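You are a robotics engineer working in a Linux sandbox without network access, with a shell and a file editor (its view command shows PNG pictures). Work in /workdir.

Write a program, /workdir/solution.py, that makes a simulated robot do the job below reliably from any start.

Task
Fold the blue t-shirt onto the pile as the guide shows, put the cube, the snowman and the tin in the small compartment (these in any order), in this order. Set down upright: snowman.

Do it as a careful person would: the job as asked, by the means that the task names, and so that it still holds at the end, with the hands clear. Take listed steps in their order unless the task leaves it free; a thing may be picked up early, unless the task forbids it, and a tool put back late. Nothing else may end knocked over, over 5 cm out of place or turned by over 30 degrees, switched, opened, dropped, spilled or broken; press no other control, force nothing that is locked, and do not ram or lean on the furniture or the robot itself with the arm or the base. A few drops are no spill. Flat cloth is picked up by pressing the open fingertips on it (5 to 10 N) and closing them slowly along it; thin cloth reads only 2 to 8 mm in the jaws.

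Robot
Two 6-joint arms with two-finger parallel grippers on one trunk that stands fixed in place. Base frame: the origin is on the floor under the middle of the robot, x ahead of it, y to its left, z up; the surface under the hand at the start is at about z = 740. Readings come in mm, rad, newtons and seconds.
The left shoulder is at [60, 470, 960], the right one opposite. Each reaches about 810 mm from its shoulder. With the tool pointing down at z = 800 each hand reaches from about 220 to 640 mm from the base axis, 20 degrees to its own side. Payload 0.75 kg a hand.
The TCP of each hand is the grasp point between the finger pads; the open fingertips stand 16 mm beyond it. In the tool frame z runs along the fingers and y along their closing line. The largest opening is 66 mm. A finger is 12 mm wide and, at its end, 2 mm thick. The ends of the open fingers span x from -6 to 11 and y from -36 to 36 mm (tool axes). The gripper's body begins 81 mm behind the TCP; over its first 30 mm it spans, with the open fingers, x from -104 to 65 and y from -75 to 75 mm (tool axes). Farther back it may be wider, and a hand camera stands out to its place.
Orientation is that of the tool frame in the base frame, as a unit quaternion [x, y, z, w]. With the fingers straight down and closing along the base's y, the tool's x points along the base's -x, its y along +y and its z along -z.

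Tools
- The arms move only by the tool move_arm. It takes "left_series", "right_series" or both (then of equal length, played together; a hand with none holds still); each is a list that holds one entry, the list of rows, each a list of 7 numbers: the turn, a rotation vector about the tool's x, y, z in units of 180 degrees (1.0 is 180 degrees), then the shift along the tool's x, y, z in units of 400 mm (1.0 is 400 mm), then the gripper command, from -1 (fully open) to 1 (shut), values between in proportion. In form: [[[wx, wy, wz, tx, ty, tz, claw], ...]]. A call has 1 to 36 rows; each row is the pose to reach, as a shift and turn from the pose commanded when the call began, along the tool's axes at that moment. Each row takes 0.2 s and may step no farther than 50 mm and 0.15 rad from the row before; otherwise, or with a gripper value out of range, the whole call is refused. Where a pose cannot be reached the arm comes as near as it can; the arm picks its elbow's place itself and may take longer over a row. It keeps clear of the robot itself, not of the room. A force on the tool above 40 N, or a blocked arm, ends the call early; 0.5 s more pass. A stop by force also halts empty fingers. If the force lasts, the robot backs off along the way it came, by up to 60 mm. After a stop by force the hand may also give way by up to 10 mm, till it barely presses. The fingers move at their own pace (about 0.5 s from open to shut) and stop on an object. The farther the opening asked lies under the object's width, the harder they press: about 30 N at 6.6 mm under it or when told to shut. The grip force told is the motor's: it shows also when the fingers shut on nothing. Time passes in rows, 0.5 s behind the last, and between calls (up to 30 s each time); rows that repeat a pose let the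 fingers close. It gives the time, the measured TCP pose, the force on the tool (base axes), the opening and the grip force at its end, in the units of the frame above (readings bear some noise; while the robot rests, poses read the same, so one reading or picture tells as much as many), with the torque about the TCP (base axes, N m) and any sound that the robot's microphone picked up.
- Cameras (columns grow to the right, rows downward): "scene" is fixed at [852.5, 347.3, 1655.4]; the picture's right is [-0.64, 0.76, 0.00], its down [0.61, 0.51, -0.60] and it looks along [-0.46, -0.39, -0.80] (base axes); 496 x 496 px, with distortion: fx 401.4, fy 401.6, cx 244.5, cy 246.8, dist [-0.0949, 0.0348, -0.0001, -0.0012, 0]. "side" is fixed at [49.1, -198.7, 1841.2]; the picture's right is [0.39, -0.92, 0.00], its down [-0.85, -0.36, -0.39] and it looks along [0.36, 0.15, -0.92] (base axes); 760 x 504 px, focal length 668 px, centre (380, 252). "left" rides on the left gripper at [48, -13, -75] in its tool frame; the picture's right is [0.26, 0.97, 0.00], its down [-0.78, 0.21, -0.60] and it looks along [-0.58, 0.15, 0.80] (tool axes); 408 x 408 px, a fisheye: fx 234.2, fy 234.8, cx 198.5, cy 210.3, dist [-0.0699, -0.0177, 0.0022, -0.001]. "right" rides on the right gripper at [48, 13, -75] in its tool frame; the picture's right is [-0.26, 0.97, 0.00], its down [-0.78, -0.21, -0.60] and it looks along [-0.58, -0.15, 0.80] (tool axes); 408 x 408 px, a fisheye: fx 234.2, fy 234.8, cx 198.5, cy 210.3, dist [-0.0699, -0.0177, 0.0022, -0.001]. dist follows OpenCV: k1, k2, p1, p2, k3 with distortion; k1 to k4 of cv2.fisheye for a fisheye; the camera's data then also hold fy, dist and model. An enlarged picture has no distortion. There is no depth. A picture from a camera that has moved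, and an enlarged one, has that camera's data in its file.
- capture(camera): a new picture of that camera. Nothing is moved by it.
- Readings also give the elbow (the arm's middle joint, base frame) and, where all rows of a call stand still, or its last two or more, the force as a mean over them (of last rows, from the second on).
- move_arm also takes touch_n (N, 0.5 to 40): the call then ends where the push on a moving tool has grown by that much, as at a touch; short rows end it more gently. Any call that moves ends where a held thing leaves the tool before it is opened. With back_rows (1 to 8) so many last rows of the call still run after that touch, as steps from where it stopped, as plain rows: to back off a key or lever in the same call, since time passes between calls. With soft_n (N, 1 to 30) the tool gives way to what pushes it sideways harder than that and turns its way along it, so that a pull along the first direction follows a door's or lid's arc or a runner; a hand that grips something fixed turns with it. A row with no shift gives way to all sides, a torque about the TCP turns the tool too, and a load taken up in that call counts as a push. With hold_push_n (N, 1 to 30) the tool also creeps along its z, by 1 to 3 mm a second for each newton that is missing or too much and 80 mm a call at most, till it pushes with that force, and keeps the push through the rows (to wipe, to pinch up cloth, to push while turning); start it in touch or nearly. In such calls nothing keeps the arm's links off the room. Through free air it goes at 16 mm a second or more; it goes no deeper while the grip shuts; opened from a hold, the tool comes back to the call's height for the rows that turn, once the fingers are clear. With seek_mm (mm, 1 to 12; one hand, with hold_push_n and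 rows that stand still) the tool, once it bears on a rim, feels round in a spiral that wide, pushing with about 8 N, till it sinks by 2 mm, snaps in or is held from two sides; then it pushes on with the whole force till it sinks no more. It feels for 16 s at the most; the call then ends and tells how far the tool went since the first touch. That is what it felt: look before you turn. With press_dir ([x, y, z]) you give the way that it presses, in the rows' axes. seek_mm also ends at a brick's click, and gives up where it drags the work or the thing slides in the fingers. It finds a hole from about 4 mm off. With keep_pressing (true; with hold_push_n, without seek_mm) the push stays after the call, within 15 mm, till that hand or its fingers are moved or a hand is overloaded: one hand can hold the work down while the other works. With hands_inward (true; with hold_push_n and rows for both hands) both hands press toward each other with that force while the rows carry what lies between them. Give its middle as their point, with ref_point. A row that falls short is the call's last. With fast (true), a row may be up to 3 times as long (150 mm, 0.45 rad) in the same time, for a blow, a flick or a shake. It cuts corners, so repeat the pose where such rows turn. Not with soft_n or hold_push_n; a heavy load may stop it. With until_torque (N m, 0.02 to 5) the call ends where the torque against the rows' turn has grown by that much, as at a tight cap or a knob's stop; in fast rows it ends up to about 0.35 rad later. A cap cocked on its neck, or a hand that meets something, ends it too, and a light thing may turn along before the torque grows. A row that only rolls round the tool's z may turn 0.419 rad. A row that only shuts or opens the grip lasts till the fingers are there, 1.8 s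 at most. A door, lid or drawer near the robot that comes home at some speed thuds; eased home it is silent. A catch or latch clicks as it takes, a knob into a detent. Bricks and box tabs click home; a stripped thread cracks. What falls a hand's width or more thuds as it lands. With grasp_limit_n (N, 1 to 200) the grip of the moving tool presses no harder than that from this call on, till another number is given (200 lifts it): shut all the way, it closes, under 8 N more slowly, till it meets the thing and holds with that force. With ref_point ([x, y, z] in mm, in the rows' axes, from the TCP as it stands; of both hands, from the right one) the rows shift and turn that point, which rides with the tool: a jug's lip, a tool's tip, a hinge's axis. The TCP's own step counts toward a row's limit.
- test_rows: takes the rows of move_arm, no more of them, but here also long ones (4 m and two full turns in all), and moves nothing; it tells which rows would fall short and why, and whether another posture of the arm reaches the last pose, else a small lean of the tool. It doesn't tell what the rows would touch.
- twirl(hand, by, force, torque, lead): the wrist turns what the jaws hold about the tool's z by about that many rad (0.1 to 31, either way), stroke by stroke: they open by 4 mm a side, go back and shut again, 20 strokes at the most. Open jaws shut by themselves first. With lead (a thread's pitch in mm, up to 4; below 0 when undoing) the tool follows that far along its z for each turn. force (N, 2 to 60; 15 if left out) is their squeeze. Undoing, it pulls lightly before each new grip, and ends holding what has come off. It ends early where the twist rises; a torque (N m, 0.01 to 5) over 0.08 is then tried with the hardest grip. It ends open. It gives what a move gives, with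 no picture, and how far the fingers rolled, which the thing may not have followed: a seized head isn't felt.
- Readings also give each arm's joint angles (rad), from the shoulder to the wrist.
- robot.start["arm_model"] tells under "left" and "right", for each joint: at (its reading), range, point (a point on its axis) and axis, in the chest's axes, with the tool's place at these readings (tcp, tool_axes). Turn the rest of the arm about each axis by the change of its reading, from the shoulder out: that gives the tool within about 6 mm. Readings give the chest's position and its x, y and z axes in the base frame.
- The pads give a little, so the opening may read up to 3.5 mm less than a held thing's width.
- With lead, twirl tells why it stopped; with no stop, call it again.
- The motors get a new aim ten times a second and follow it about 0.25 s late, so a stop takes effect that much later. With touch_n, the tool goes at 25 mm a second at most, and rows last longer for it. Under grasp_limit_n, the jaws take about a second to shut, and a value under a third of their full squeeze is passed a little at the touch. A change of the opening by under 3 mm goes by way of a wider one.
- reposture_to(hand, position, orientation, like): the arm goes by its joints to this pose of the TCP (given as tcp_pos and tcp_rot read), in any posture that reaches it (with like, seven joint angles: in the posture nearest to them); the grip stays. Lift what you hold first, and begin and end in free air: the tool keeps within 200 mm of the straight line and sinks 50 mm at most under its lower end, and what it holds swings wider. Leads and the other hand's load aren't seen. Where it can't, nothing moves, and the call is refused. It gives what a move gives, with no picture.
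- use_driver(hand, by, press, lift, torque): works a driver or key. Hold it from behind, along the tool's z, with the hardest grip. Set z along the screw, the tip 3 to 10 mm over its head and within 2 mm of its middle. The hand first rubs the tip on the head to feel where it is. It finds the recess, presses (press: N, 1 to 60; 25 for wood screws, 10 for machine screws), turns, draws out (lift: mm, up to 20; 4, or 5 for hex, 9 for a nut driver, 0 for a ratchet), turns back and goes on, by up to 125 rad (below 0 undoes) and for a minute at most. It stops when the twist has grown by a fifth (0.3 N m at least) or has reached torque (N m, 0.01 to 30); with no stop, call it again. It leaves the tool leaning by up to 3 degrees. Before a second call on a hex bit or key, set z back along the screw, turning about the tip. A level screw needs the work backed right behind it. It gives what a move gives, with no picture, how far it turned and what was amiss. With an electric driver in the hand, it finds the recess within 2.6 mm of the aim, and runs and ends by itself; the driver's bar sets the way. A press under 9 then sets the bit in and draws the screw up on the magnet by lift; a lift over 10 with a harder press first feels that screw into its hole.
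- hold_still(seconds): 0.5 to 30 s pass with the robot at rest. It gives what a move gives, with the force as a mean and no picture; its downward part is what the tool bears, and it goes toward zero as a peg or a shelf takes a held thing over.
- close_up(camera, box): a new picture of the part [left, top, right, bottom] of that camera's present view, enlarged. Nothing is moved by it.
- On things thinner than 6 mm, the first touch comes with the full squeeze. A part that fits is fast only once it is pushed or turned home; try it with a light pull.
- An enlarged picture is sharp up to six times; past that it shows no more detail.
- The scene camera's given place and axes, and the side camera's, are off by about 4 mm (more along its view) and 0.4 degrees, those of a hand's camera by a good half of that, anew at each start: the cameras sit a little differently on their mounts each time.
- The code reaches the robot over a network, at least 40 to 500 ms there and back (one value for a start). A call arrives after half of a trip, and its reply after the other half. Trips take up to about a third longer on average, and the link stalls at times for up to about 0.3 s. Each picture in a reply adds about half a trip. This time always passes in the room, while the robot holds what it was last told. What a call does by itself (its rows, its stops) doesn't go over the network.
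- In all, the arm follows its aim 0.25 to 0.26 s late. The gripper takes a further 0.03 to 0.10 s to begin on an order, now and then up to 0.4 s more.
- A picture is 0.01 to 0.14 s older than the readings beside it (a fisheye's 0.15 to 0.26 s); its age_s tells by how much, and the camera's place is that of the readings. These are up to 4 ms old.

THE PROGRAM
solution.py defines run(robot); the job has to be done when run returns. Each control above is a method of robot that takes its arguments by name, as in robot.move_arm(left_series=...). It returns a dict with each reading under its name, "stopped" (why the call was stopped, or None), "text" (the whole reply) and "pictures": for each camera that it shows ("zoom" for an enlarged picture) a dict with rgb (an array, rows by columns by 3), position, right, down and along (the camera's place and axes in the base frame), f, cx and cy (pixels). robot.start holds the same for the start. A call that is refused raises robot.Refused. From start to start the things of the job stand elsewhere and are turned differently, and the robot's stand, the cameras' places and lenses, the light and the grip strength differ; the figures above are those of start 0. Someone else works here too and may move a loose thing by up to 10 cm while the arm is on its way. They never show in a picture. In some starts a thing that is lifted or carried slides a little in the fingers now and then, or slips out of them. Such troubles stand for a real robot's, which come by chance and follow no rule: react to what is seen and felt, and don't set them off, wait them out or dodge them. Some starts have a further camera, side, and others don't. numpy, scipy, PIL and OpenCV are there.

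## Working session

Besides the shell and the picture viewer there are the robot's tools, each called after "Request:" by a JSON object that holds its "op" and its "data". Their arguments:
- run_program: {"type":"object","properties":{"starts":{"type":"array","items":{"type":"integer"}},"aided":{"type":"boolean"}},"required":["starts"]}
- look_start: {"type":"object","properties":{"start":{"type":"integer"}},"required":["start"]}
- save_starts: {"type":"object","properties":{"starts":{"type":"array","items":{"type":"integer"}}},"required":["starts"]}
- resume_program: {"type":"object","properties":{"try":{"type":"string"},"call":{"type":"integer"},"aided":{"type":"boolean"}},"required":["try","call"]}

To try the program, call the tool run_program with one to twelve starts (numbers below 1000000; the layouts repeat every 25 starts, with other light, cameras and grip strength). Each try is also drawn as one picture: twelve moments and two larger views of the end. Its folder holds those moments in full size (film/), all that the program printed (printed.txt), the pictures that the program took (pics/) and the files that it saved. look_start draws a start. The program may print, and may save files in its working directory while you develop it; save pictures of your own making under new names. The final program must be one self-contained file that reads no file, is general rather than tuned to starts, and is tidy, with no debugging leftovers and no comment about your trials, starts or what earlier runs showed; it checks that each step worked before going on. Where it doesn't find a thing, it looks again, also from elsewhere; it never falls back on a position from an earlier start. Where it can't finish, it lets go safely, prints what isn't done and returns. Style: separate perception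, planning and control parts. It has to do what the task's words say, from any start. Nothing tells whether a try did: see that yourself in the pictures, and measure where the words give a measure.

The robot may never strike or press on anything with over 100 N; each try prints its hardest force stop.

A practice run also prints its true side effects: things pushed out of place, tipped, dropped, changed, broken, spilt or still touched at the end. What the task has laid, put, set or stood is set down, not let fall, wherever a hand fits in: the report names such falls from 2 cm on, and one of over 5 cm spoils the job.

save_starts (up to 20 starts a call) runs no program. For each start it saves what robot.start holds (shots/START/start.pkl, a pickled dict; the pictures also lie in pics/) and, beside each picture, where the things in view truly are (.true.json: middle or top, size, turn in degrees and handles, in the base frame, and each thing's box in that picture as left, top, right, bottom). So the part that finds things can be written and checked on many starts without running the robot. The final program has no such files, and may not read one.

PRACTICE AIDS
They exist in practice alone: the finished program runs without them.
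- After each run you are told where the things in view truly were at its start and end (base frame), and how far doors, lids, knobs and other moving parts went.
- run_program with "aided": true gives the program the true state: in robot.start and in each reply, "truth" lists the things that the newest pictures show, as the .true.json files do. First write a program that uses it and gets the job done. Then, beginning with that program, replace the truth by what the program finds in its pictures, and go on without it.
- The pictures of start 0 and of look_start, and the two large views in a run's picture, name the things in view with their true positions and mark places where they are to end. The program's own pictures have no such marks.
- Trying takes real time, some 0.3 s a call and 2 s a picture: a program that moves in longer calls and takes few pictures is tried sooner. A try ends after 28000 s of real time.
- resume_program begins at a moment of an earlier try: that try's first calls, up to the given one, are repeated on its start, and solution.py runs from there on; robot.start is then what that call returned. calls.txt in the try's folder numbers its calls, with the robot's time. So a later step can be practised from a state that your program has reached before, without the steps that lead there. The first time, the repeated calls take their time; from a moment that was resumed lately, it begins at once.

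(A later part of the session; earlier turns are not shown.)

```bash
cd /workdir; cat src/a_geometry.py src/c_cloth.py src/d_things.py
```

```text
"""Folds the blue t-shirt onto the pile, then puts the cube, the snowman and the tin in the small compartment.

Lengths are in mm and positions in the base frame. A hand's pose is that of the point between its fingertips.
"""
import re

import cv2
import numpy as np
from scipy.optimize import least_squares
from scipy.spatial.transform import Rotation

HANDS = ("left", "right")
SIDE = {"left": 1.0, "right": -1.0}
TABLE = 740.0
TIP = 16.0
OPEN = 66.0
CLOTH_GAP = 0.25
UP = np.array([0.0, 0.0, 1.0])


class Trouble(Exception):
    """A step that could not be done."""


# ======================================================================================================================
# Geometry
# ======================================================================================================================

def unit(v):
    v = np.asarray(v, float)
    return v / (np.linalg.norm(v, axis=-1, keepdims=True) + 1e-12)


def norm(v):
    return float(np.linalg.norm(v))


def at(xy, z):
    return np.array([xy[0], xy[1], z], float)


def heading(v):
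    return float(np.degrees(np.arctan2(v[1], v[0])))


def direction(degrees):
    return np.array([np.cos(np.radians(degrees)), np.sin(np.radians(degrees))])


def left_of(v):
    return np.array([-v[1], v[0]])


def wrap(degrees, period=360.0):
    return (degrees + period / 2) % period - period / 2


def turn(vector):
    return cv2.Rodrigues(np.asarray(vector, float))[0]


def turn_vector(matrix):
    return cv2.Rodrigues(matrix)[0][:, 0]


def tool(yaw, pitch=0.0, roll=0.0):
    """Fingers down, closing across the heading `yaw`; `pitch` leans them toward that heading, `roll` to its left."""
    yaw, pitch, roll = np.radians([yaw, pitch, roll])
    return turn([0, 0, yaw]) @ turn([0, -pitch, 0]) @ turn([roll, 0, 0]) @ np.diag([-1.0, 1.0, -1.0])


class Frame:
    """Coordinates on the table: u along a heading from an origin, v to its left."""

    def __init__(self, origin, angle):
        self.origin, self.angle = np.array(origin[:2], float), float(angle)
        self.along, self.across = direction(angle), direction(angle + 90)

    def world(self, u, v):
        return self.origin + np.multiply.outer(u, self.along) + np.multiply.outer(v, self.across)

    def local(self, xy):
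        return (np.asarray(xy, float)[..., :2] - self.origin) @ np.array([self.along, self.across]).T


class Chain:
    """The kinematics of one arm."""

    JOINTS = [0, 1, 3, 4, 5, 6]
    MAX_STRETCH, MIN_ELBOW_RISE = 583.0, 86.0
    HAND = np.array([[0, 0, -22, 22], [0, 0, -65, 36], [0, -52, -110, 28], [0, 52, -110, 28], [0, 0, -120, 40],
                     [48, 0, -91, 28], [-86, 0, -125, 32], [-45, 0, -150, 26], [0, 0, -170, 40]], float)

    def __init__(self, model, chest):
        self.zero = np.array(model["at"])[self.JOINTS]
        self.limits = np.array(model["range"])[self.JOINTS]
        self.axes = unit(np.array(model["axis"])[self.JOINTS])
        self.points = np.array(model["point"])[self.JOINTS] + chest
        u, _, v = np.linalg.svd(np.array(model["tool_axes"]).T)
        self.rotation = u @ v
        self.tip = np.array(model["tcp"]) + chest + TIP * self.rotation[:, 2]
        self.shoulder, self.hand_length = self.points[1], norm(self.tip - self.points[4])
        self.upper_arm, self.forearm = norm(self.points[2] - self.shoulder), norm(self.points[4] - self.points[2])
        self.cross = np.cross(np.eye(3), self.axes[:, None, :])
        self.cross2 = self.cross @ self.cross

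    def forward(self, q):
        """Tip, tool axes, joint axes and joint points for joint angles of any leading shape."""
        angle = (np.asarray(q) - self.zero)[..., None, None]
        steps = np.eye(3) + np.sin(angle) * self.cross + (1 - np.cos(angle)) * self.cross2
        rot, point, axes, points = np.eye(3), self.points[0], [], []
        for j, following in enumerate([*self.points[1:], self.tip]):
            rot = rot @ steps[..., j, :, :]
            axes.append(rot @ self.axes[j])
            points.append(point + 0 * axes[-1])
            point = point + rot @ (following - self.points[j])
        return point, rot @ self.rotation, np.stack(axes, -2), np.stack(points, -2)

    def jacobian(self, q):
        tip, rot, axes, points = self.forward(q)
        return tip, rot, np.vstack([np.cross(axes, tip - points).T, axes.T])

    def inverse(self, position, rotation, q):
        """The joint angles near q that give this pose."""
        q = np.array(q, float)
        for _ in range(25):
            tip, rot, jacobian = self.jacobian(q)
            error = np.r_[position - tip, turn_vector(rotation @ rot.T)]
            if np.abs(error[:3]).max() < 0.05 and np.abs(error[3:]).max() < 3e-4:
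                break
            step = np.linalg.lstsq(jacobian, error, rcond=1e-6)[0]
            q += step * min(1.0, 0.3 / np.abs(step).max())
        return q

    def weight_torques(self, q):
        """Roughly what the arm's own weight puts on each joint, in N m."""
        _, rot, axes, points = self.forward(q)
        shoulder, elbow, wrist = points[..., 1, :], points[..., 2, :], points[..., 4, :]
        links = [(0.8, (shoulder + elbow) / 2, 1), (0.9, 0.45 * elbow + 0.55 * wrist, 2),
                 (0.9, wrist + 85 * rot[..., 2], 4)]
        torques = 0.0
        for mass, centre, last in links:
            lever = centre[..., None, :] - points
            moment = lever[..., 0] * axes[..., 1] - lever[..., 1] * axes[..., 0]
            torques = torques + mass * 9.81e-3 * moment * (np.arange(6) <= last)
        return torques

    def wrist_and_elbow(self, position, fingers):
        """Where these are, with the elbow up, for a tip's position and directions of the fingers of any shape."""
        wrist = position - self.hand_length * fingers
        span = np.linalg.norm(wrist - self.shoulder, axis=-1, keepdims=True)
        along = (wrist - self.shoulder) / span
        run = np.minimum((self.upper_arm ** 2 - self.forearm ** 2 + span ** 2) / (2 * span), self.upper_arm)
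        rise = np.sqrt(self.upper_arm ** 2 - run ** 2)
        return wrist, self.shoulder + run * along + rise * unit(UP - along[..., 2:] * along)

    def strain(self, position, fingers):
        """Above zero where the arm would be stretched out or stoop too low, or its wrist too straight or too bent."""
        wrist, elbow = self.wrist_and_elbow(position, fingers)
        forearm = unit(wrist - elbow)
        below = np.cross(unit(np.cross(UP, wrist - self.shoulder)), forearm)
        stretch = np.linalg.norm(wrist - self.shoulder, axis=-1) - self.MAX_STRETCH
        stoop = (self.shoulder[2] + self.MIN_ELBOW_RISE - elbow[..., 2]) / 2
        straight, bent = 0.2 - (fingers * below).sum(-1), -0.4 - (fingers * forearm).sum(-1)
        return np.max([stretch, stoop, 60 * straight, 60 * bent], 0)

    def balls(self, position, rotation):
        """Centres and radii of balls that fill the hand and the forearm."""
        wrist, elbow = self.wrist_and_elbow(position, rotation[:, 2])
        centres = np.r_[position + self.HAND[:, :3] @ rotation.T, np.linspace(wrist, elbow, 6)]
        return centres, np.r_[self.HAND[:, 3], np.full(6, 42.0)]


class Picture:
    """A camera's picture with the means to go between pixels and space."""

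    def __init__(self, data, wood=None):
        self.rgb, self.wood = np.ascontiguousarray(data["rgb"]), wood
        self.position = np.array(data["position"], float)
        u, _, v = np.linalg.svd(np.array([data["right"], data["down"], data["along"]], float).T)
        self.axes = u @ v
        self.focal = np.array([data["f"], data.get("fy", data["f"])])
        self.centre = np.array([data["cx"], data["cy"]])
        self.model = data.get("model")
        self.dist = data.get("dist")

    def project(self, points):
        local = (np.asarray(points, np.float32) - self.position.astype(np.float32)) @ self.axes.astype(np.float32)
        x, y, z = local[..., 0], local[..., 1], local[..., 2]
        if self.model == "fisheye":
            radius = np.hypot(x, y) + 1e-6
            angle = np.arctan2(radius, z)
            k, a2 = [float(v) for v in self.dist], np.minimum(angle, 1.3) ** 2
            scale = angle * (1 + a2 * (k[0] + a2 * (k[1] + a2 * (k[2] + a2 * k[3])))) / radius
            x, y = x * scale, y * scale
        else:
            z = np.maximum(z, 1e-3)
            x, y = x / z, y / z
            if self.model == "radial":
                k1, k2, p1, p2, k3 = [float(v) for v in self.dist]
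                r2 = np.minimum(x * x + y * y, 2.0)
                k = 1 + r2 * (k1 + r2 * (k2 + r2 * k3))
                x, y = x * k + 2 * p1 * x * y + p2 * (r2 + 2 * x * x), y * k + p1 * (r2 + 2 * y * y) + 2 * p2 * x * y
        return (np.stack([x, y], -1) * self.focal + self.centre).astype(np.float32)

    def rays(self, pixels):
        pixels = np.asarray(pixels, float).reshape(-1, 1, 2)
        matrix = np.array([[self.focal[0], 0, self.centre[0]], [0, self.focal[1], self.centre[1]], [0, 0, 1]])
        if self.model == "fisheye":
            flat = cv2.fisheye.undistortPoints(pixels, matrix, np.array(self.dist, float))
        else:
            flat = cv2.undistortPoints(pixels, matrix, np.array(self.dist, float) if self.model else None)
        return unit(np.c_[flat[:, 0], np.ones(len(flat))]) @ self.axes.T

    def on_level(self, pixels, z):
        rays = self.rays(pixels)
        return self.position + rays * ((z - self.position[2]) / np.minimum(rays[:, 2:], -1e-3))

    def sample(self, points, image=None):
        """The picture's values at a grid of points in space, and where those are in view."""
        pixels = self.project(points)
        height, width = self.rgb.shape[:2]
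        seen = (pixels > 1).all(-1) & (pixels < (width - 2, height - 2)).all(-1)
        if self.model == "fisheye":
            seen &= np.linalg.norm(pixels - self.centre, axis=-1) < 0.53 * width
        source = self.rgb if image is None else image
        return cv2.remap(source, np.clip(pixels, -9, 9999), None, cv2.INTER_LINEAR), seen


class Grid:
    """A top view's raster: rows run toward the robot, columns to its right."""

    def __init__(self, x_range, y_range, pitch=1.0):
        self.corner = np.array([round(x_range[1]), round(y_range[1])], float)
        self.pitch = pitch
        self.shape = (int((x_range[1] - x_range[0]) / pitch), int((y_range[1] - y_range[0]) / pitch))

    @classmethod
    def around(cls, centre, radius, pitch=1.0):
        return cls((centre[0] - radius, centre[0] + radius), (centre[1] - radius, centre[1] + radius), pitch)

    def points(self, z):
        rows, columns = np.indices(self.shape, np.float32) * self.pitch
        return np.stack([self.corner[0] - rows, self.corner[1] - columns, np.full(self.shape, z)], -1)

    def xy(self, pixels):
        return self.corner - np.asarray(pixels, float)[..., ::-1] * self.pitch

    def pixels(self, xy):
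        return ((self.corner - np.asarray(xy, float)[..., :2]) / self.pitch)[..., ::-1]

    def where(self, mask):
        return self.corner - np.argwhere(mask) * self.pitch

    def fill(self, polygon):
        mask = np.zeros(self.shape, np.uint8)
        cv2.fillPoly(mask, [np.round(self.pixels(polygon) * 8).astype(np.int32)], 1, shift=3)
        return mask > 0

    def value(self, image, xy):
        pixels = np.round(self.pixels(xy)).astype(int)
        return image[np.clip(pixels[..., 1], 0, self.shape[0] - 1), np.clip(pixels[..., 0], 0, self.shape[1] - 1)]

    def view(self, pictures, z):
        """The level z as these pictures show it, and where they do."""
        points = self.points(z)
        image, seen = np.zeros(self.shape + (3,), np.uint8), np.zeros(self.shape, bool)
        for picture in pictures:
            part, inside = picture.sample(points)
            image[inside] = part[inside]
            seen |= inside
        return image, seen


# ======================================================================================================================
# Perception: cloth
# ======================================================================================================================

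def colour_masks(picture):
    """Channels that tell how far each pixel is the blue shirt, the pile's top, and the robot."""
    tint = tints(picture.rgb, 0.8)
    red, yellow = np.moveaxis(tint[..., :2] - picture.wood, -1, 0)
    bare = (np.abs(red) < 0.08) & (np.abs(yellow) < 0.1)
    light = tint[..., 2] - np.percentile(tint[bare, 2] if bare.sum() > 500 else tint[..., 2], 75)
    cool = red < -0.3
    blue = cool & (yellow < 0.46 * red)
    dark = (light < -1.1) & ~cool & (red < 0.55)
    return np.dstack([blue, cool & ~blue, dark]).astype(np.uint8) * 255


def largest(mask):
    count, labels, stats, _ = cv2.connectedComponentsWithStats(mask.astype(np.uint8))
    return labels == 1 + stats[1:, cv2.CC_STAT_AREA].argmax() if count > 1 else mask


def footprint(grid, views, z, channel=0):
    """Where every view that sees the level z shows this colour."""
    shown, denied = np.zeros(grid.shape, bool), np.zeros(grid.shape, bool)
    points = grid.points(z)
    for picture in [picture for view in views for picture in view]:
        masks, seen = picture.sample(points, colour_masks(picture))
        inside = masks[..., channel] > 127
        shown |= seen & inside
        denied |= seen & ~inside & ~grow(masks[..., 2] > 127, 2)
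    return shown & ~denied


def filled(mask):
    contours, _ = cv2.findContours(mask.astype(np.uint8), cv2.RETR_EXTERNAL, cv2.CHAIN_APPROX_NONE)
    return cv2.drawContours(np.zeros(mask.shape, np.uint8), contours, -1, 1, -1) > 0


class Shape:
    """An outline on the table, as the points inside it, one to the square millimetre, in a frame of its own."""

    def __init__(self, points, frame):
        self.points = points
        self.set_frame(frame)

    def set_frame(self, frame):
        self.frame = frame
        self.u, self.v = frame.local(self.points).T

    def along(self, v):
        """The least and the greatest u on the line v; not numbers where it misses the shape."""
        u = self.u[np.abs(self.v - v) < 1.5]
        return np.array([u.min(), u.max()] if len(u) > 8 else [np.nan, np.nan])

    def across(self, u):
        v = self.v[np.abs(self.u - u) < 1.5]
        return np.array([v.min(), v.max()] if len(v) > 8 else [np.nan, np.nan])

    def centre_on_sides(self, first, last):
        """Lays the u axis midway between the sides, as they run between two values of u. Gives their distance."""
        stations = np.linspace(first, last, 12)
        sides = np.array([self.across(u) for u in stations])
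        known = ~np.isnan(sides[:, 0])
        if known.sum() < 4:
            return 0.0
        slope, offset = np.polyfit(stations[known], sides[known].mean(1), 1)
        self.set_frame(Frame(self.frame.world(0, offset), self.frame.angle + np.degrees(np.arctan(slope))))
        return float(np.median(np.diff(sides[known])))


class Shirt(Shape):
    """The blue shirt. Where its hem shows, `width` is the hem's and the frame runs from its middle into the body."""

    def __init__(self, grid, views, z=TABLE + 4):
        blue = largest(footprint(grid, views, z))
        whole = grow(grow(filled(blue), -2), 2)
        if whole.sum() < 4000:
            raise Trouble("the blue t-shirt is not in sight")
        points = grid.where(whole)
        super().__init__(points, Frame(points.mean(0), 0))
        contours, _ = cv2.findContours(whole.astype(np.uint8), cv2.RETR_EXTERNAL, cv2.CHAIN_APPROX_NONE)
        self.outline = grid.xy(max(contours, key=len)[:, 0])
        self.print_shows = (whole & ~blue).sum() > 250
        self.width = self.length = None

    def square_end(self, widths, angles, depth=70.0):
        """Looks for an end of the outline that is square and of a width in this range, and sets the frame there."""
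        sparse, best = self.points[::7], (0.965, None)
        for angle in angles:
            u, v = Frame((0, 0), angle).local(sparse).T
            end = np.partition(u, 40)[40]
            band = v[(u > end + 10) & (u < end + depth)]
            low, high = np.percentile(band, [2, 98]) @ np.array([[98, -2], [-2, 98]]) / 96
            fill = 7 * (u < end + depth).sum() / ((high - low) * depth)
            if widths[0] < high - low < widths[1] and fill > best[0]:
                best = fill, Frame(Frame((0, 0), angle).world(end, (low + high) / 2), angle)
        if best[1] is not None:
            self.set_frame(best[1])
            self.length = self.u[np.abs(self.v) < 60].max()
            self.width = self.centre_on_sides(15, 170 if self.length > 290 else depth + 10)
            self.set_frame(Frame(self.frame.world(np.nanmedian([self.along(v)[0] for v in range(-60, 61, 20)]), 0),
                                 self.frame.angle))
            self.length = self.u[np.abs(self.v) < 60].max()
            self.squareness = best[0]
        return best[1] is not None

    def collar(self):
        """Where the outline shows the neck between sloping shoulders: the outline in a frame that points out of it."""
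        outline = self.outline.astype(np.float32)
        corners = cv2.convexHull(outline, returnPoints=False)[:, 0]
        for a, b in zip(corners, np.roll(corners, -1)):
            chord = outline[b] - outline[a]
            if 60 < norm(chord) < 100:
                shape = Shape(self.points, Frame((outline[a] + outline[b]) / 2, heading(chord) - 90))
                dip, *shoulders = [-shape.along(v)[1] for v in (0, -90, 90)]
                if 6 < dip < 26 and all(14 < drop < 45 for drop in shoulders):
                    return shape
        return None

    def sleeve(self, side):
        """The points, as u and v, of what lies beyond the body on its left (1) or right (-1) side."""
        beyond = (side * self.v > self.width / 2 + 10) & (self.u > 60)
        return np.c_[self.u[beyond], self.v[beyond]]

    def tips(self):
        """The corners that stick out of the outline, the farthest first, each with the way into the cloth."""
        sparse = self.points[::3]
        hull = cv2.convexHull(sparse.astype(np.float32))[:, 0]
        tips = []
        for point in hull[np.argsort(-np.linalg.norm(hull - sparse.mean(0), axis=1))]:
            if all(norm(point - other) > 55 for other, _ in tips):
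                tips.append((point, self.inward(point)))
        return tips

    def inward(self, point):
        return unit(self.points[np.linalg.norm(self.points - point, axis=1) < 35].mean(0) - point)

# ======================================================================================================================
# Perception: the hamper and its pile
# ======================================================================================================================

def pile_place(pictures, grid, with_shirt):
    """Roughly where the pile's top is."""
    top = footprint(grid, [pictures], Hamper.PILE_TOP, 1)
    if with_shirt:
        top |= footprint(grid, [pictures], Hamper.PILE_TOP, 0)
    top = filled(largest(grow(top, -4 / grid.pitch)))
    if top.sum() * grid.pitch ** 2 < 6000:
        raise Trouble("the pile is not in sight")
    return grid.where(top).mean(0)


class Hamper(Frame):
    """The hamper as seen from above. Its frame runs from its middle toward the small compartment."""

    LENGTH, WIDTH, FLOOR, RIM, PILE_TOP = 320.0, 220.0, TABLE + 4, TABLE + 24, TABLE + 44
    DIVIDER, COMPARTMENT, PILE = 70.0, 114.0, -48.0

    def __init__(self, pictures, pile):
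        grid, levels = Grid.around(pile, 260), []
        for z in (self.RIM, TABLE):
            image, seen = grid.view(pictures, z)
            red, _, light = np.moveaxis(tints(image), -1, 0)
            hidden = ~seen | grow(grow(light < np.median(light[seen]) - 1.2, -3), 6)
            levels.append(np.where(hidden, np.nan, light - 2 * np.abs(red - pictures[0].wood[0])))
        rim, normals = self.rim(8.0)

        def contrast(pose, depth):
            """How much more the outside is like the table than the inside. A wall that shows ends on the table."""
            frame = Frame(pose[:2], pose[2])
            shows = ((frame.local(pictures[0].position) - rim) * normals).sum(1) > 0
            points = frame.world(*(rim + np.multiply.outer([depth, -depth, -depth - 4], normals)).transpose(2, 0, 1))
            outside, *inside = np.where(shows, *[grid.value(level, points) for level in levels[::-1]])
            return np.nan_to_num(np.clip(outside - np.mean(inside, 0), -0.15, 0.35)).mean()

        poses = [(*Frame(pile, angle).world(u - self.PILE, v), angle)
                 for angle in range(0, 360, 3) for u in (-16, -8, 0, 8, 16) for v in (-16, -8, 0, 8, 16)]
        best = np.array(max(poses, key=lambda pose: contrast(pose, 7.0)))
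        for step, depth in ((2.0, 4.0), (1.0, 2.0), (0.4, 1.5)):
            poses = best + (np.array(list(np.ndindex(7, 7, 7))) - 3) * (step, step, step / 3)
            best = max(poses, key=lambda pose: contrast(pose, depth))
        self.contrast = contrast(best, 2.0)
        if self.contrast < 0.1:
            raise Trouble("the hamper's rim is not in sight")
        super().__init__(best[:2], best[2])

    @classmethod
    def rim(cls, pitch):
        """Points along the rim, as u and v, and the way out at each."""
        half, points, normals = np.array([cls.LENGTH, cls.WIDTH]) / 2, [], []
        for normal in np.array([(1, 0), (0, 1), (-1, 0), (0, -1)]):
            reach = np.abs(left_of(normal)) @ half
            for along in np.arange(-reach, reach, pitch):
                points.append(normal * half + along * left_of(normal))
                normals.append(normal)
        return np.array(points), np.array(normals)


class Folded(Shape):
    """A folded garment's outline. Its frame runs from the middle of its bounds toward the collar."""

    def __init__(self, points, angle):
        super().__init__(points, Frame(points.mean(0), angle))
        self.centre_on_sides(self.u.min() + 25, self.u.max() - 45)
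        low, high = np.percentile(self.u, [0.3, 99.9])
        self.set_frame(Frame(self.frame.world((low + high) / 2, 0), self.frame.angle))
        self.length, self.width = high - low, float(np.ptp(np.percentile(self.v, [0.5, 99.5])))


def pile_on(hamper, pictures):
    grid = Grid.around(hamper.world(Hamper.PILE, 0), 140)
    return Folded(grid.where(filled(largest(footprint(grid, [pictures], Hamper.PILE_TOP - 8, 1)))), hamper.angle)
```

```bash
cd /workdir; cat src/e_plan0.py src/f_hands.py src/g_setup.py
```

```text
# ======================================================================================================================
# Planning: postures
# ======================================================================================================================

ROW_SECONDS, ROW_EASY_TURN = 0.2, 0.135


class Step:
    """A waypoint of one hand. What is left out stays as it is; `press` is the force to bear on what lies below."""

    def __init__(self, position=None, rotation=None, opening=None, press=0.0, speed=230.0, seconds=0.0):
        self.position = None if position is None else np.array(position, float)
        self.rotation, self.opening, self.press, self.speed, self.seconds = rotation, opening, press, speed, seconds


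def bearing(chain, position):
    """The heading from an arm's shoulder to a point."""
    return heading(np.asarray(position)[:2] - chain.shoulder[:2])


def posture_guess(chain, position, rotation):
    """Joint angles with the elbow up, near those for this pose."""
    toward, sense = bearing(chain, position), chain.axes[0, 2]
    yaw = heading(-left_of(rotation[:2, 1]))
    return np.array([sense * np.radians(toward), 0.3, 1.6, 0.0, 1.1, -sense * np.radians(wrap(yaw - toward))])


def hidden_share(chain, q, eye, points):
    """The share of the points that an arm in this posture hides from the eye."""
    tip, rot, _, joints = chain.forward(q)
    body = tip - 125 * rot[:, 2]
    parts = [(joints[0] - 60 * UP, joints[1], 70), (joints[1], joints[2], 55), (joints[2], joints[4], 55),
             (joints[4], body, 70), (body, body - 50 * rot[:, 0], 90), (body, tip, 45)]
    rays = unit(points - eye)
    hidden = np.zeros(len(points), bool)
    for a, b, radius in parts:
        offsets = np.linspace(a, b, 8) - eye
        hidden |= ((offsets ** 2).sum(1) - (rays @ offsets.T) ** 2 < radius ** 2).any(1)
    return hidden.mean()


def rest_pose(chain, hand, eye, points):
    """A pose beside the work from which the arm hides the least of these points."""
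    bearings = (0, 30, 60, 90, 115) if hand == "left" else (0, 20, 40)
    options = []
    for toward in bearings:
        for radius, z in ((250, 940), (430, 920)):
            position = at(chain.shoulder[:2] + radius * direction(toward), z)
            q = chain.inverse(position, tool(toward), posture_guess(chain, position, tool(toward)))
            options.append((hidden_share(chain, q, eye, points) + abs(toward) * 2e-4, position, tool(toward)))
    return min(options, key=lambda option: option[0])[1:]


def clearance(arms, poses):
    """The room between the two arms at these poses, given by hand."""
    (a, a_radii), (b, b_radii) = [arms[hand].chain.balls(*poses[hand]) for hand in HANDS]
    return (np.linalg.norm(a[:, None] - b, axis=-1) - a_radii[:, None] - b_radii).min()


def kept_apart(arms, ways, room=14.0):
    """Tips the hands of two lists of Steps away from each other wherever they would come too close."""
    for pair in zip(*[ways[hand] for hand in HANDS]):
        axis = at(left_of(unit((pair[0].position - pair[1].position)[:2])), 0)
        for angle in np.radians(np.arange(0, 25, 1.0)):
            poses = {hand: (step.position, turn(SIDE[hand] * angle * axis) @ step.rotation)
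                     for hand, step in zip(HANDS, pair)}
            if clearance(arms, poses) > room:
                break
        for hand, step in zip(HANDS, pair):
            step.rotation = poses[hand][1]
    return ways


def leaned(chain, position, rotation):
    """The rotation, pitched about its closing line just as far as the arm needs to reach the position."""
    options = [rotation @ turn([0, np.radians(sense * lean), 0]) for lean in np.arange(0, 46, 2.5) for sense in (-1, 1)]
    strains = chain.strain(np.asarray(position, float), np.array(options)[:, :, 2])
    return options[np.maximum(strains, 0).argmin()]


def tilted(chain, position, yaw, lean=0.0):
    """The hand at this yaw, leaning away from its shoulder by as near to `lean` as the arm can."""
    toward = direction(bearing(chain, position))
    leans = np.radians(np.arange(-15.0, 80.0, 0.5))
    strains = chain.strain(np.asarray(position, float), np.c_[np.outer(np.sin(leans), toward), -np.cos(leans)])
    best = leans[(np.maximum(strains, 0) + 0.01 * np.abs(leans - np.radians(lean))).argmin()]
    return turn(-best * at(left_of(toward), 0)) @ tool(yaw)


def eased(chain, position, rotation):
    """The rotation, tipped toward or away from the shoulder just as far as the arm needs to reach the position."""
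    axis = at(left_of(direction(bearing(chain, position))), 0)
    angles = np.radians([sense * angle for angle in np.arange(0, 50, 1.5) for sense in (-1, 1)])
    options = np.array([turn(angle * axis) @ rotation for angle in angles])
    return options[np.maximum(chain.strain(np.asarray(position, float), options[:, :, 2]), 0).argmin()]


def yaw_of(rotation):
    """The yaw that a leaning hand has once it is set upright."""
    axis = np.cross(rotation[:, 2], -UP)
    return heading(-(turn(unit(axis) * np.arccos(np.clip(-rotation[2, 2], -1, 1))) @ rotation)[:, 0])


def lean_of(rotation):
    return float(np.degrees(np.arccos(np.clip(-rotation[2, 2], -1, 1))))


class Grip:
    """Where to take hold: the point, the heading to close along and how far that may be off, and the opening.

    With `scoop` the fingers slant toward that heading by so many degrees. The hand goes on to `end` as it closes.
    """

    def __init__(self, point, closing, opening, slack=20.0, z=TABLE + 2, scoop=0.0, yaw=None):
        self.point, self.closing, self.opening = np.array(point[:2], float), closing, opening
        self.slack, self.z, self.scoop, self.yaw = slack, z, scoop, yaw
        self.end, self.rotation = self.point, None

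    @classmethod
    def on_edge(cls, edge, inward, bite, margin=7.0, **more):
        """One finger lands `bite` inside a cloth's edge and stays there while the other sweeps the edge up to it."""
        grip = cls(edge + (bite - margin) / 2 * inward, heading(inward), bite + margin, **more)
        grip.opening /= np.cos(np.radians(grip.scoop))
        grip.end = edge + (bite - 2) * inward
        return grip

    def options(self, chain):
        """Rotations of the hand for this grip, the best first, each with its cost."""
        position, options = at(self.point, self.z), []
        pitches = np.arange(-35.0, 46.0, 5.0)
        for offset in np.arange(-self.slack, self.slack + 1, 5.0):
            slant = turn(-np.radians(self.scoop) * at(direction(self.closing + offset + 90), 0))
            for yaw in (self.closing + offset + 90, self.closing + offset - 90):
                if self.yaw is not None and abs(wrap(yaw - self.yaw)) > 90:
                    continue
                roll = abs(wrap(yaw - bearing(chain, position)))
                fingers = np.c_[np.outer(np.sin(np.radians(pitches)), direction(yaw)), -np.cos(np.radians(pitches))]
                for pitch, strain in zip(pitches, chain.strain(position, fingers @ slant.T)):
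                    cost = 20 * max(strain, 0) + 0.4 * abs(pitch) + 0.5 * abs(offset) + 0.15 * roll
                    options.append((cost + 3 * max(0, roll - 120), yaw, pitch, slant))
        options.sort(key=lambda option: option[0])
        return [(cost, slant @ tool(yaw, pitch)) for cost, yaw, pitch, slant in options[:150]]


def orient_grips(arms, grips):
    """Gives each Grip its rotation, such that two hands stay clear of each other. Returns the cost."""
    options = {hand: grip.options(arms[hand].chain) for hand, grip in grips.items()}
    if len(grips) == 1:
        (hand, grip), = grips.items()
        cost, grip.rotation = options[hand][0]
        return cost
    balls = {hand: [arms[hand].chain.balls(at(grips[hand].end, grips[hand].z), rotation) for _, rotation in choice]
             for hand, choice in options.items()}
    left, right = [np.array([centres for centres, _ in balls[hand]], np.float32) for hand in HANDS]
    radii = balls["left"][0][1]
    rooms = np.array([(np.linalg.norm(one[:, None] - right[:, None], axis=-1) - radii[:, None] - radii).min((1, 2))
                      for one in left])
    costs = np.add.outer(*[[cost for cost, _ in options[hand]] for hand in HANDS]) + 8 * np.maximum(18 - rooms, 0)
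    for hand, index in zip(HANDS, np.unravel_index(costs.argmin(), costs.shape)):
        grips[hand].rotation = options[hand][index][1]
    return costs.min()


def glide_steps(arms, ways, speed, lean):
    """One Step a row for each hand along its way, a list of (position, yaw); the hands lean as their reach asks."""
    count = max(map(len, ways.values()))
    marks = np.linspace(0, count, 12 * count + 1)
    poses, cost = {}, np.full(len(marks) - 1, 1e-6)
    for hand, way in ways.items():
        arm = arms[hand]
        knots = np.array([[*arm.position, yaw_of(arm.rotation)]] + [[*position, yaw] for position, yaw in way])
        toward = np.array([bearing(arm.chain, knot) for knot in knots])
        knots[:, 3] = toward + wrap(knots[:, 3] - toward)
        path = np.array([np.interp(marks, np.arange(len(knots)), column) for column in knots.T]).T
        shifts = np.linalg.norm(np.diff(path[:, :3], axis=0), axis=1)
        rotations = [tilted(arm.chain, point[:3], point[3], lean) for point in path]
        mismatch = turn_vector(rotations[0].T @ arm.rotation)
        fading = np.clip(1 - np.r_[0, np.cumsum(shifts + 1e-3)] / min(90.0, shifts.sum() + 1e-3), 0, 1)
        rotations = [rotation @ turn(share * mismatch) for rotation, share in zip(rotations, fading)]
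        turns = np.array([norm(turn_vector(a.T @ b)) for a, b in zip(rotations, rotations[1:])])
        cost = np.maximum(cost, np.maximum(shifts / (speed * ROW_SECONDS), turns / ROW_EASY_TURN))
        poses[hand] = path[:, :3], rotations
    clock = np.r_[0, np.cumsum(cost)]
    ticks = np.interp(np.linspace(0, clock[-1], int(np.ceil(clock[-1])) + 1)[1:], clock, np.arange(len(marks)))
    steps = {hand: [] for hand in ways}
    for tick in ticks:
        k = min(int(tick), len(marks) - 2)
        for hand, (path, rotations) in poses.items():
            rotation = rotations[k] @ turn((tick - k) * turn_vector(rotations[k].T @ rotations[k + 1]))
            steps[hand].append(Step(path[k] + (tick - k) * (path[k + 1] - path[k]), rotation))
    return steps


def view_pose(chain, target, height, closest=150.0):
    """A pose from which the hand's camera looks down on the target, past the fingers, as steeply as it can."""
    toward = bearing(chain, target)
    for back in np.arange(closest, 600, 10.0):
        eye = at(np.asarray(target)[:2] - back * direction(toward), TABLE + height)
        rotation = tool(toward, np.degrees(np.arctan2(back, height)) - 5)
        position = eye - rotation @ (48, 0, -91)
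        if chain.strain(position, rotation[:, 2]) < -8:
            break
    return position, rotation


def calibration_poses(chain, hand):
    """Varied poses low over the table, from which the hand's camera sees bare wood."""
    poses = []
    for x, y, z, twist, pitch in ((400, 230, 900, 0, 0), (320, 190, 880, -65, 0), (480, 170, 890, 10, 30),
                                  (430, 110, 880, 70, 0), (330, 0, 880, -40, 25), (470, 40, 890, 20, 35),
                                  (380, 90, 870, -70, 10), (520, 260, 890, 55, 15)):
        position = np.array([x, SIDE[hand] * y, z], float)
        rotation = tool(bearing(chain, position) + SIDE[hand] * twist, pitch)
        poses.append((position, leaned(chain, position, rotation)))
    return poses


def pinch(rig, grips, press=7.0, hover=25.0):
    """Takes hold of cloth: the open fingertips press on it and close slowly. Tells whether every hand holds some."""
    if any(grip.rotation is None for grip in grips.values()):
        orient_grips(rig.arms, grips)
    rig.travel(**{hand: Step(at(grip.point, grip.z + hover + 45), grip.rotation, grip.opening)
                  for hand, grip in grips.items()})
    rig.move(**{hand: Step(at(grip.point, grip.z + hover), speed=150) for hand, grip in grips.items()})
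    rig.trim(*grips)
    steps = {}
    for hand, grip in grips.items():
        z = grip.z + 8 * abs(grip.rotation[2, 0]) + grip.opening / 2 * abs(grip.rotation[2, 1])
        low = z - grip.opening / 2 * abs(grip.rotation[2, 1])
        steps[hand] = [Step(at(grip.point, z), speed=80), Step(press=press, seconds=0.4),
                       Step(at(grip.end, low), press=press, opening=0, seconds=1.0)]
    rig.move(False, **steps)
    for hand in grips:
        arm = rig.arms[hand]
        arm.trim, arm.least_gap = np.zeros(6), CLOTH_GAP if arm.gap > CLOTH_GAP else None
    return all(rig.arms[hand].least_gap for hand in grips)


def let_go(rig, away, opening=30.0):
    """Opens hands and takes each away through its list of shifts."""
    steps = {}
    for hand, shifts in away.items():
        arm = rig.arms[hand]
        arm.least_gap, steps[hand] = None, [Step(opening=opening, seconds=0.4)]
        for shift in shifts:
            position = arm.position + shift
            steps[hand].append(Step(position, eased(arm.chain, position, arm.rotation), speed=150))
    rig.move(**steps)


def lay_off(rig, onward, opening=36.0):
    """Lets go of laid cloth: one finger stays while the other opens the way `onward`, so the edge can unroll there."""
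    steps = {}
    for hand, way in onward.items():
        arm = rig.arms[hand]
        free = arm.position + at(way * opening / 2, 2)
        arm.least_gap = None
        steps[hand] = [Step(position, eased(arm.chain, position, arm.rotation), opening, speed=120, seconds=0.6)
                       for position in (free, free + at(way * 5, 55))]
    rig.move(**steps)


def stretch(rig, most, pull=8.0):
    """Draws the hands apart till the cloth between them holds them back. Gives the span at which it is just taut."""
    left, right = rig.arms["left"], rig.arms["right"]
    while True:
        between = left.position - right.position
        lag = norm(between) - norm(left.pose()[0] - right.pose()[0])
        if lag > pull or norm(between) > most:
            return norm(between) - lag - 6
        rig.move(**{hand: Step(rig.arms[hand].position + SIDE[hand] * 6 * unit(between)) for hand in HANDS})


def abreast(rig, stations, span):
    """Ways for both hands, `span` apart along y, whose middle passes these points."""
    between = rig.arms["left"].position - rig.arms["right"].position
    return {hand: [(np.add(station, (0, SIDE[hand] * span / 2, 0)),
                    yaw_of(rig.arms[hand].rotation) + wrap(90 - heading(between))) for station in stations]
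            for hand in HANDS}


# ======================================================================================================================
# The job: getting to know the table and the arms
# ======================================================================================================================

def table_points(x_range, y_range, pitch):
    return Grid(x_range, y_range, pitch).points(TABLE).reshape(-1, 3)


def rest(rig, hand):
    """Takes a hand out of the scene camera's view of the work."""
    work = table_points((250, 700), (-550, 450), 40)
    rig.swing(hand, *rest_pose(rig.arms[hand].chain, hand, rig.scene.position, work))


def map_table(rig):
    for hand in HANDS:
        rest(rig, hand)
    pictures = rig.scene_pictures(table_points((180, 820), (-620, 680), 20), 110)
    rig.table.add(pictures)
    rig.learn_wood("scene", pictures)
    return pictures


def calibrate(rig, hand):
    """Shows the hand's camera the table from varied poses, and learns from that how the arm's readings are off."""
    arm = rig.arms[hand]
    poses = calibration_poses(arm.chain, hand)
    rig.swing(hand, poses[0][0] + 50 * UP, poses[0][1])
    pictures = []
    for position, rotation in poses:
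        rig.move(**{hand: Step(position, rotation)})
        rig.wait()
        first = len(arm.calibration.sightings) < 2
        pictures.append(rig.hand_picture(hand))
        sighting = rig.table.locate(pictures[-1], (35, 12, 4) if first else (10, 4))
        if sighting:
            arm.calibration.learn(arm.q, *sighting)
            arm.position, arm.rotation = arm.calibration.pose(arm.aim_q)
    rig.learn_wood(hand, pictures)
    if len(arm.calibration.sightings) < 4:
        raise Trouble(f"the {hand} hand's camera does not find its place over the table")


def hand_views(rig, hand, points, tiles=1):
    """Enlarged pictures from a hand at rest that cover these points as far as it sees them."""
    whole = rig.hand_cameras[hand]
    whole.position, whole.axes = rig.arms[hand].calibration.camera(rig.arms[hand].q)
    pixels = np.clip(whole.project(points), 8, np.array(whole.rgb.shape[1::-1]) - 8)
    low, high = pixels.min(0), pixels.max(0)
    edges = np.linspace(low[0], high[0], tiles + 1)
    return [rig.hand_picture(hand, [int(v) for v in (a - 3, low[1], b + 3, high[1])]) for a, b in zip(edges, edges[1:])]


def look_down(rig, centre, radius, height=420.0, hands=HANDS, tiles=2):
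    """Empty hands look down at a part of the table. Gives each one's pictures."""
    poses = {hand: view_pose(rig.arms[hand].chain, centre, height, 170 if len(hands) > 1 else 0) for hand in hands}
    rig.travel(**{hand: Step(*pose, OPEN) for hand, pose in poses.items()})
    for hand in hands:
        if not rig.arms[hand].synced:
            rig.swing(hand, *poses[hand])
    rig.wait()
    ring = np.array([at(centre[:2] + radius * direction(a), TABLE) for a in range(0, 360, 20)])
    return [hand_views(rig, hand, ring, tiles) for hand in hands]
```

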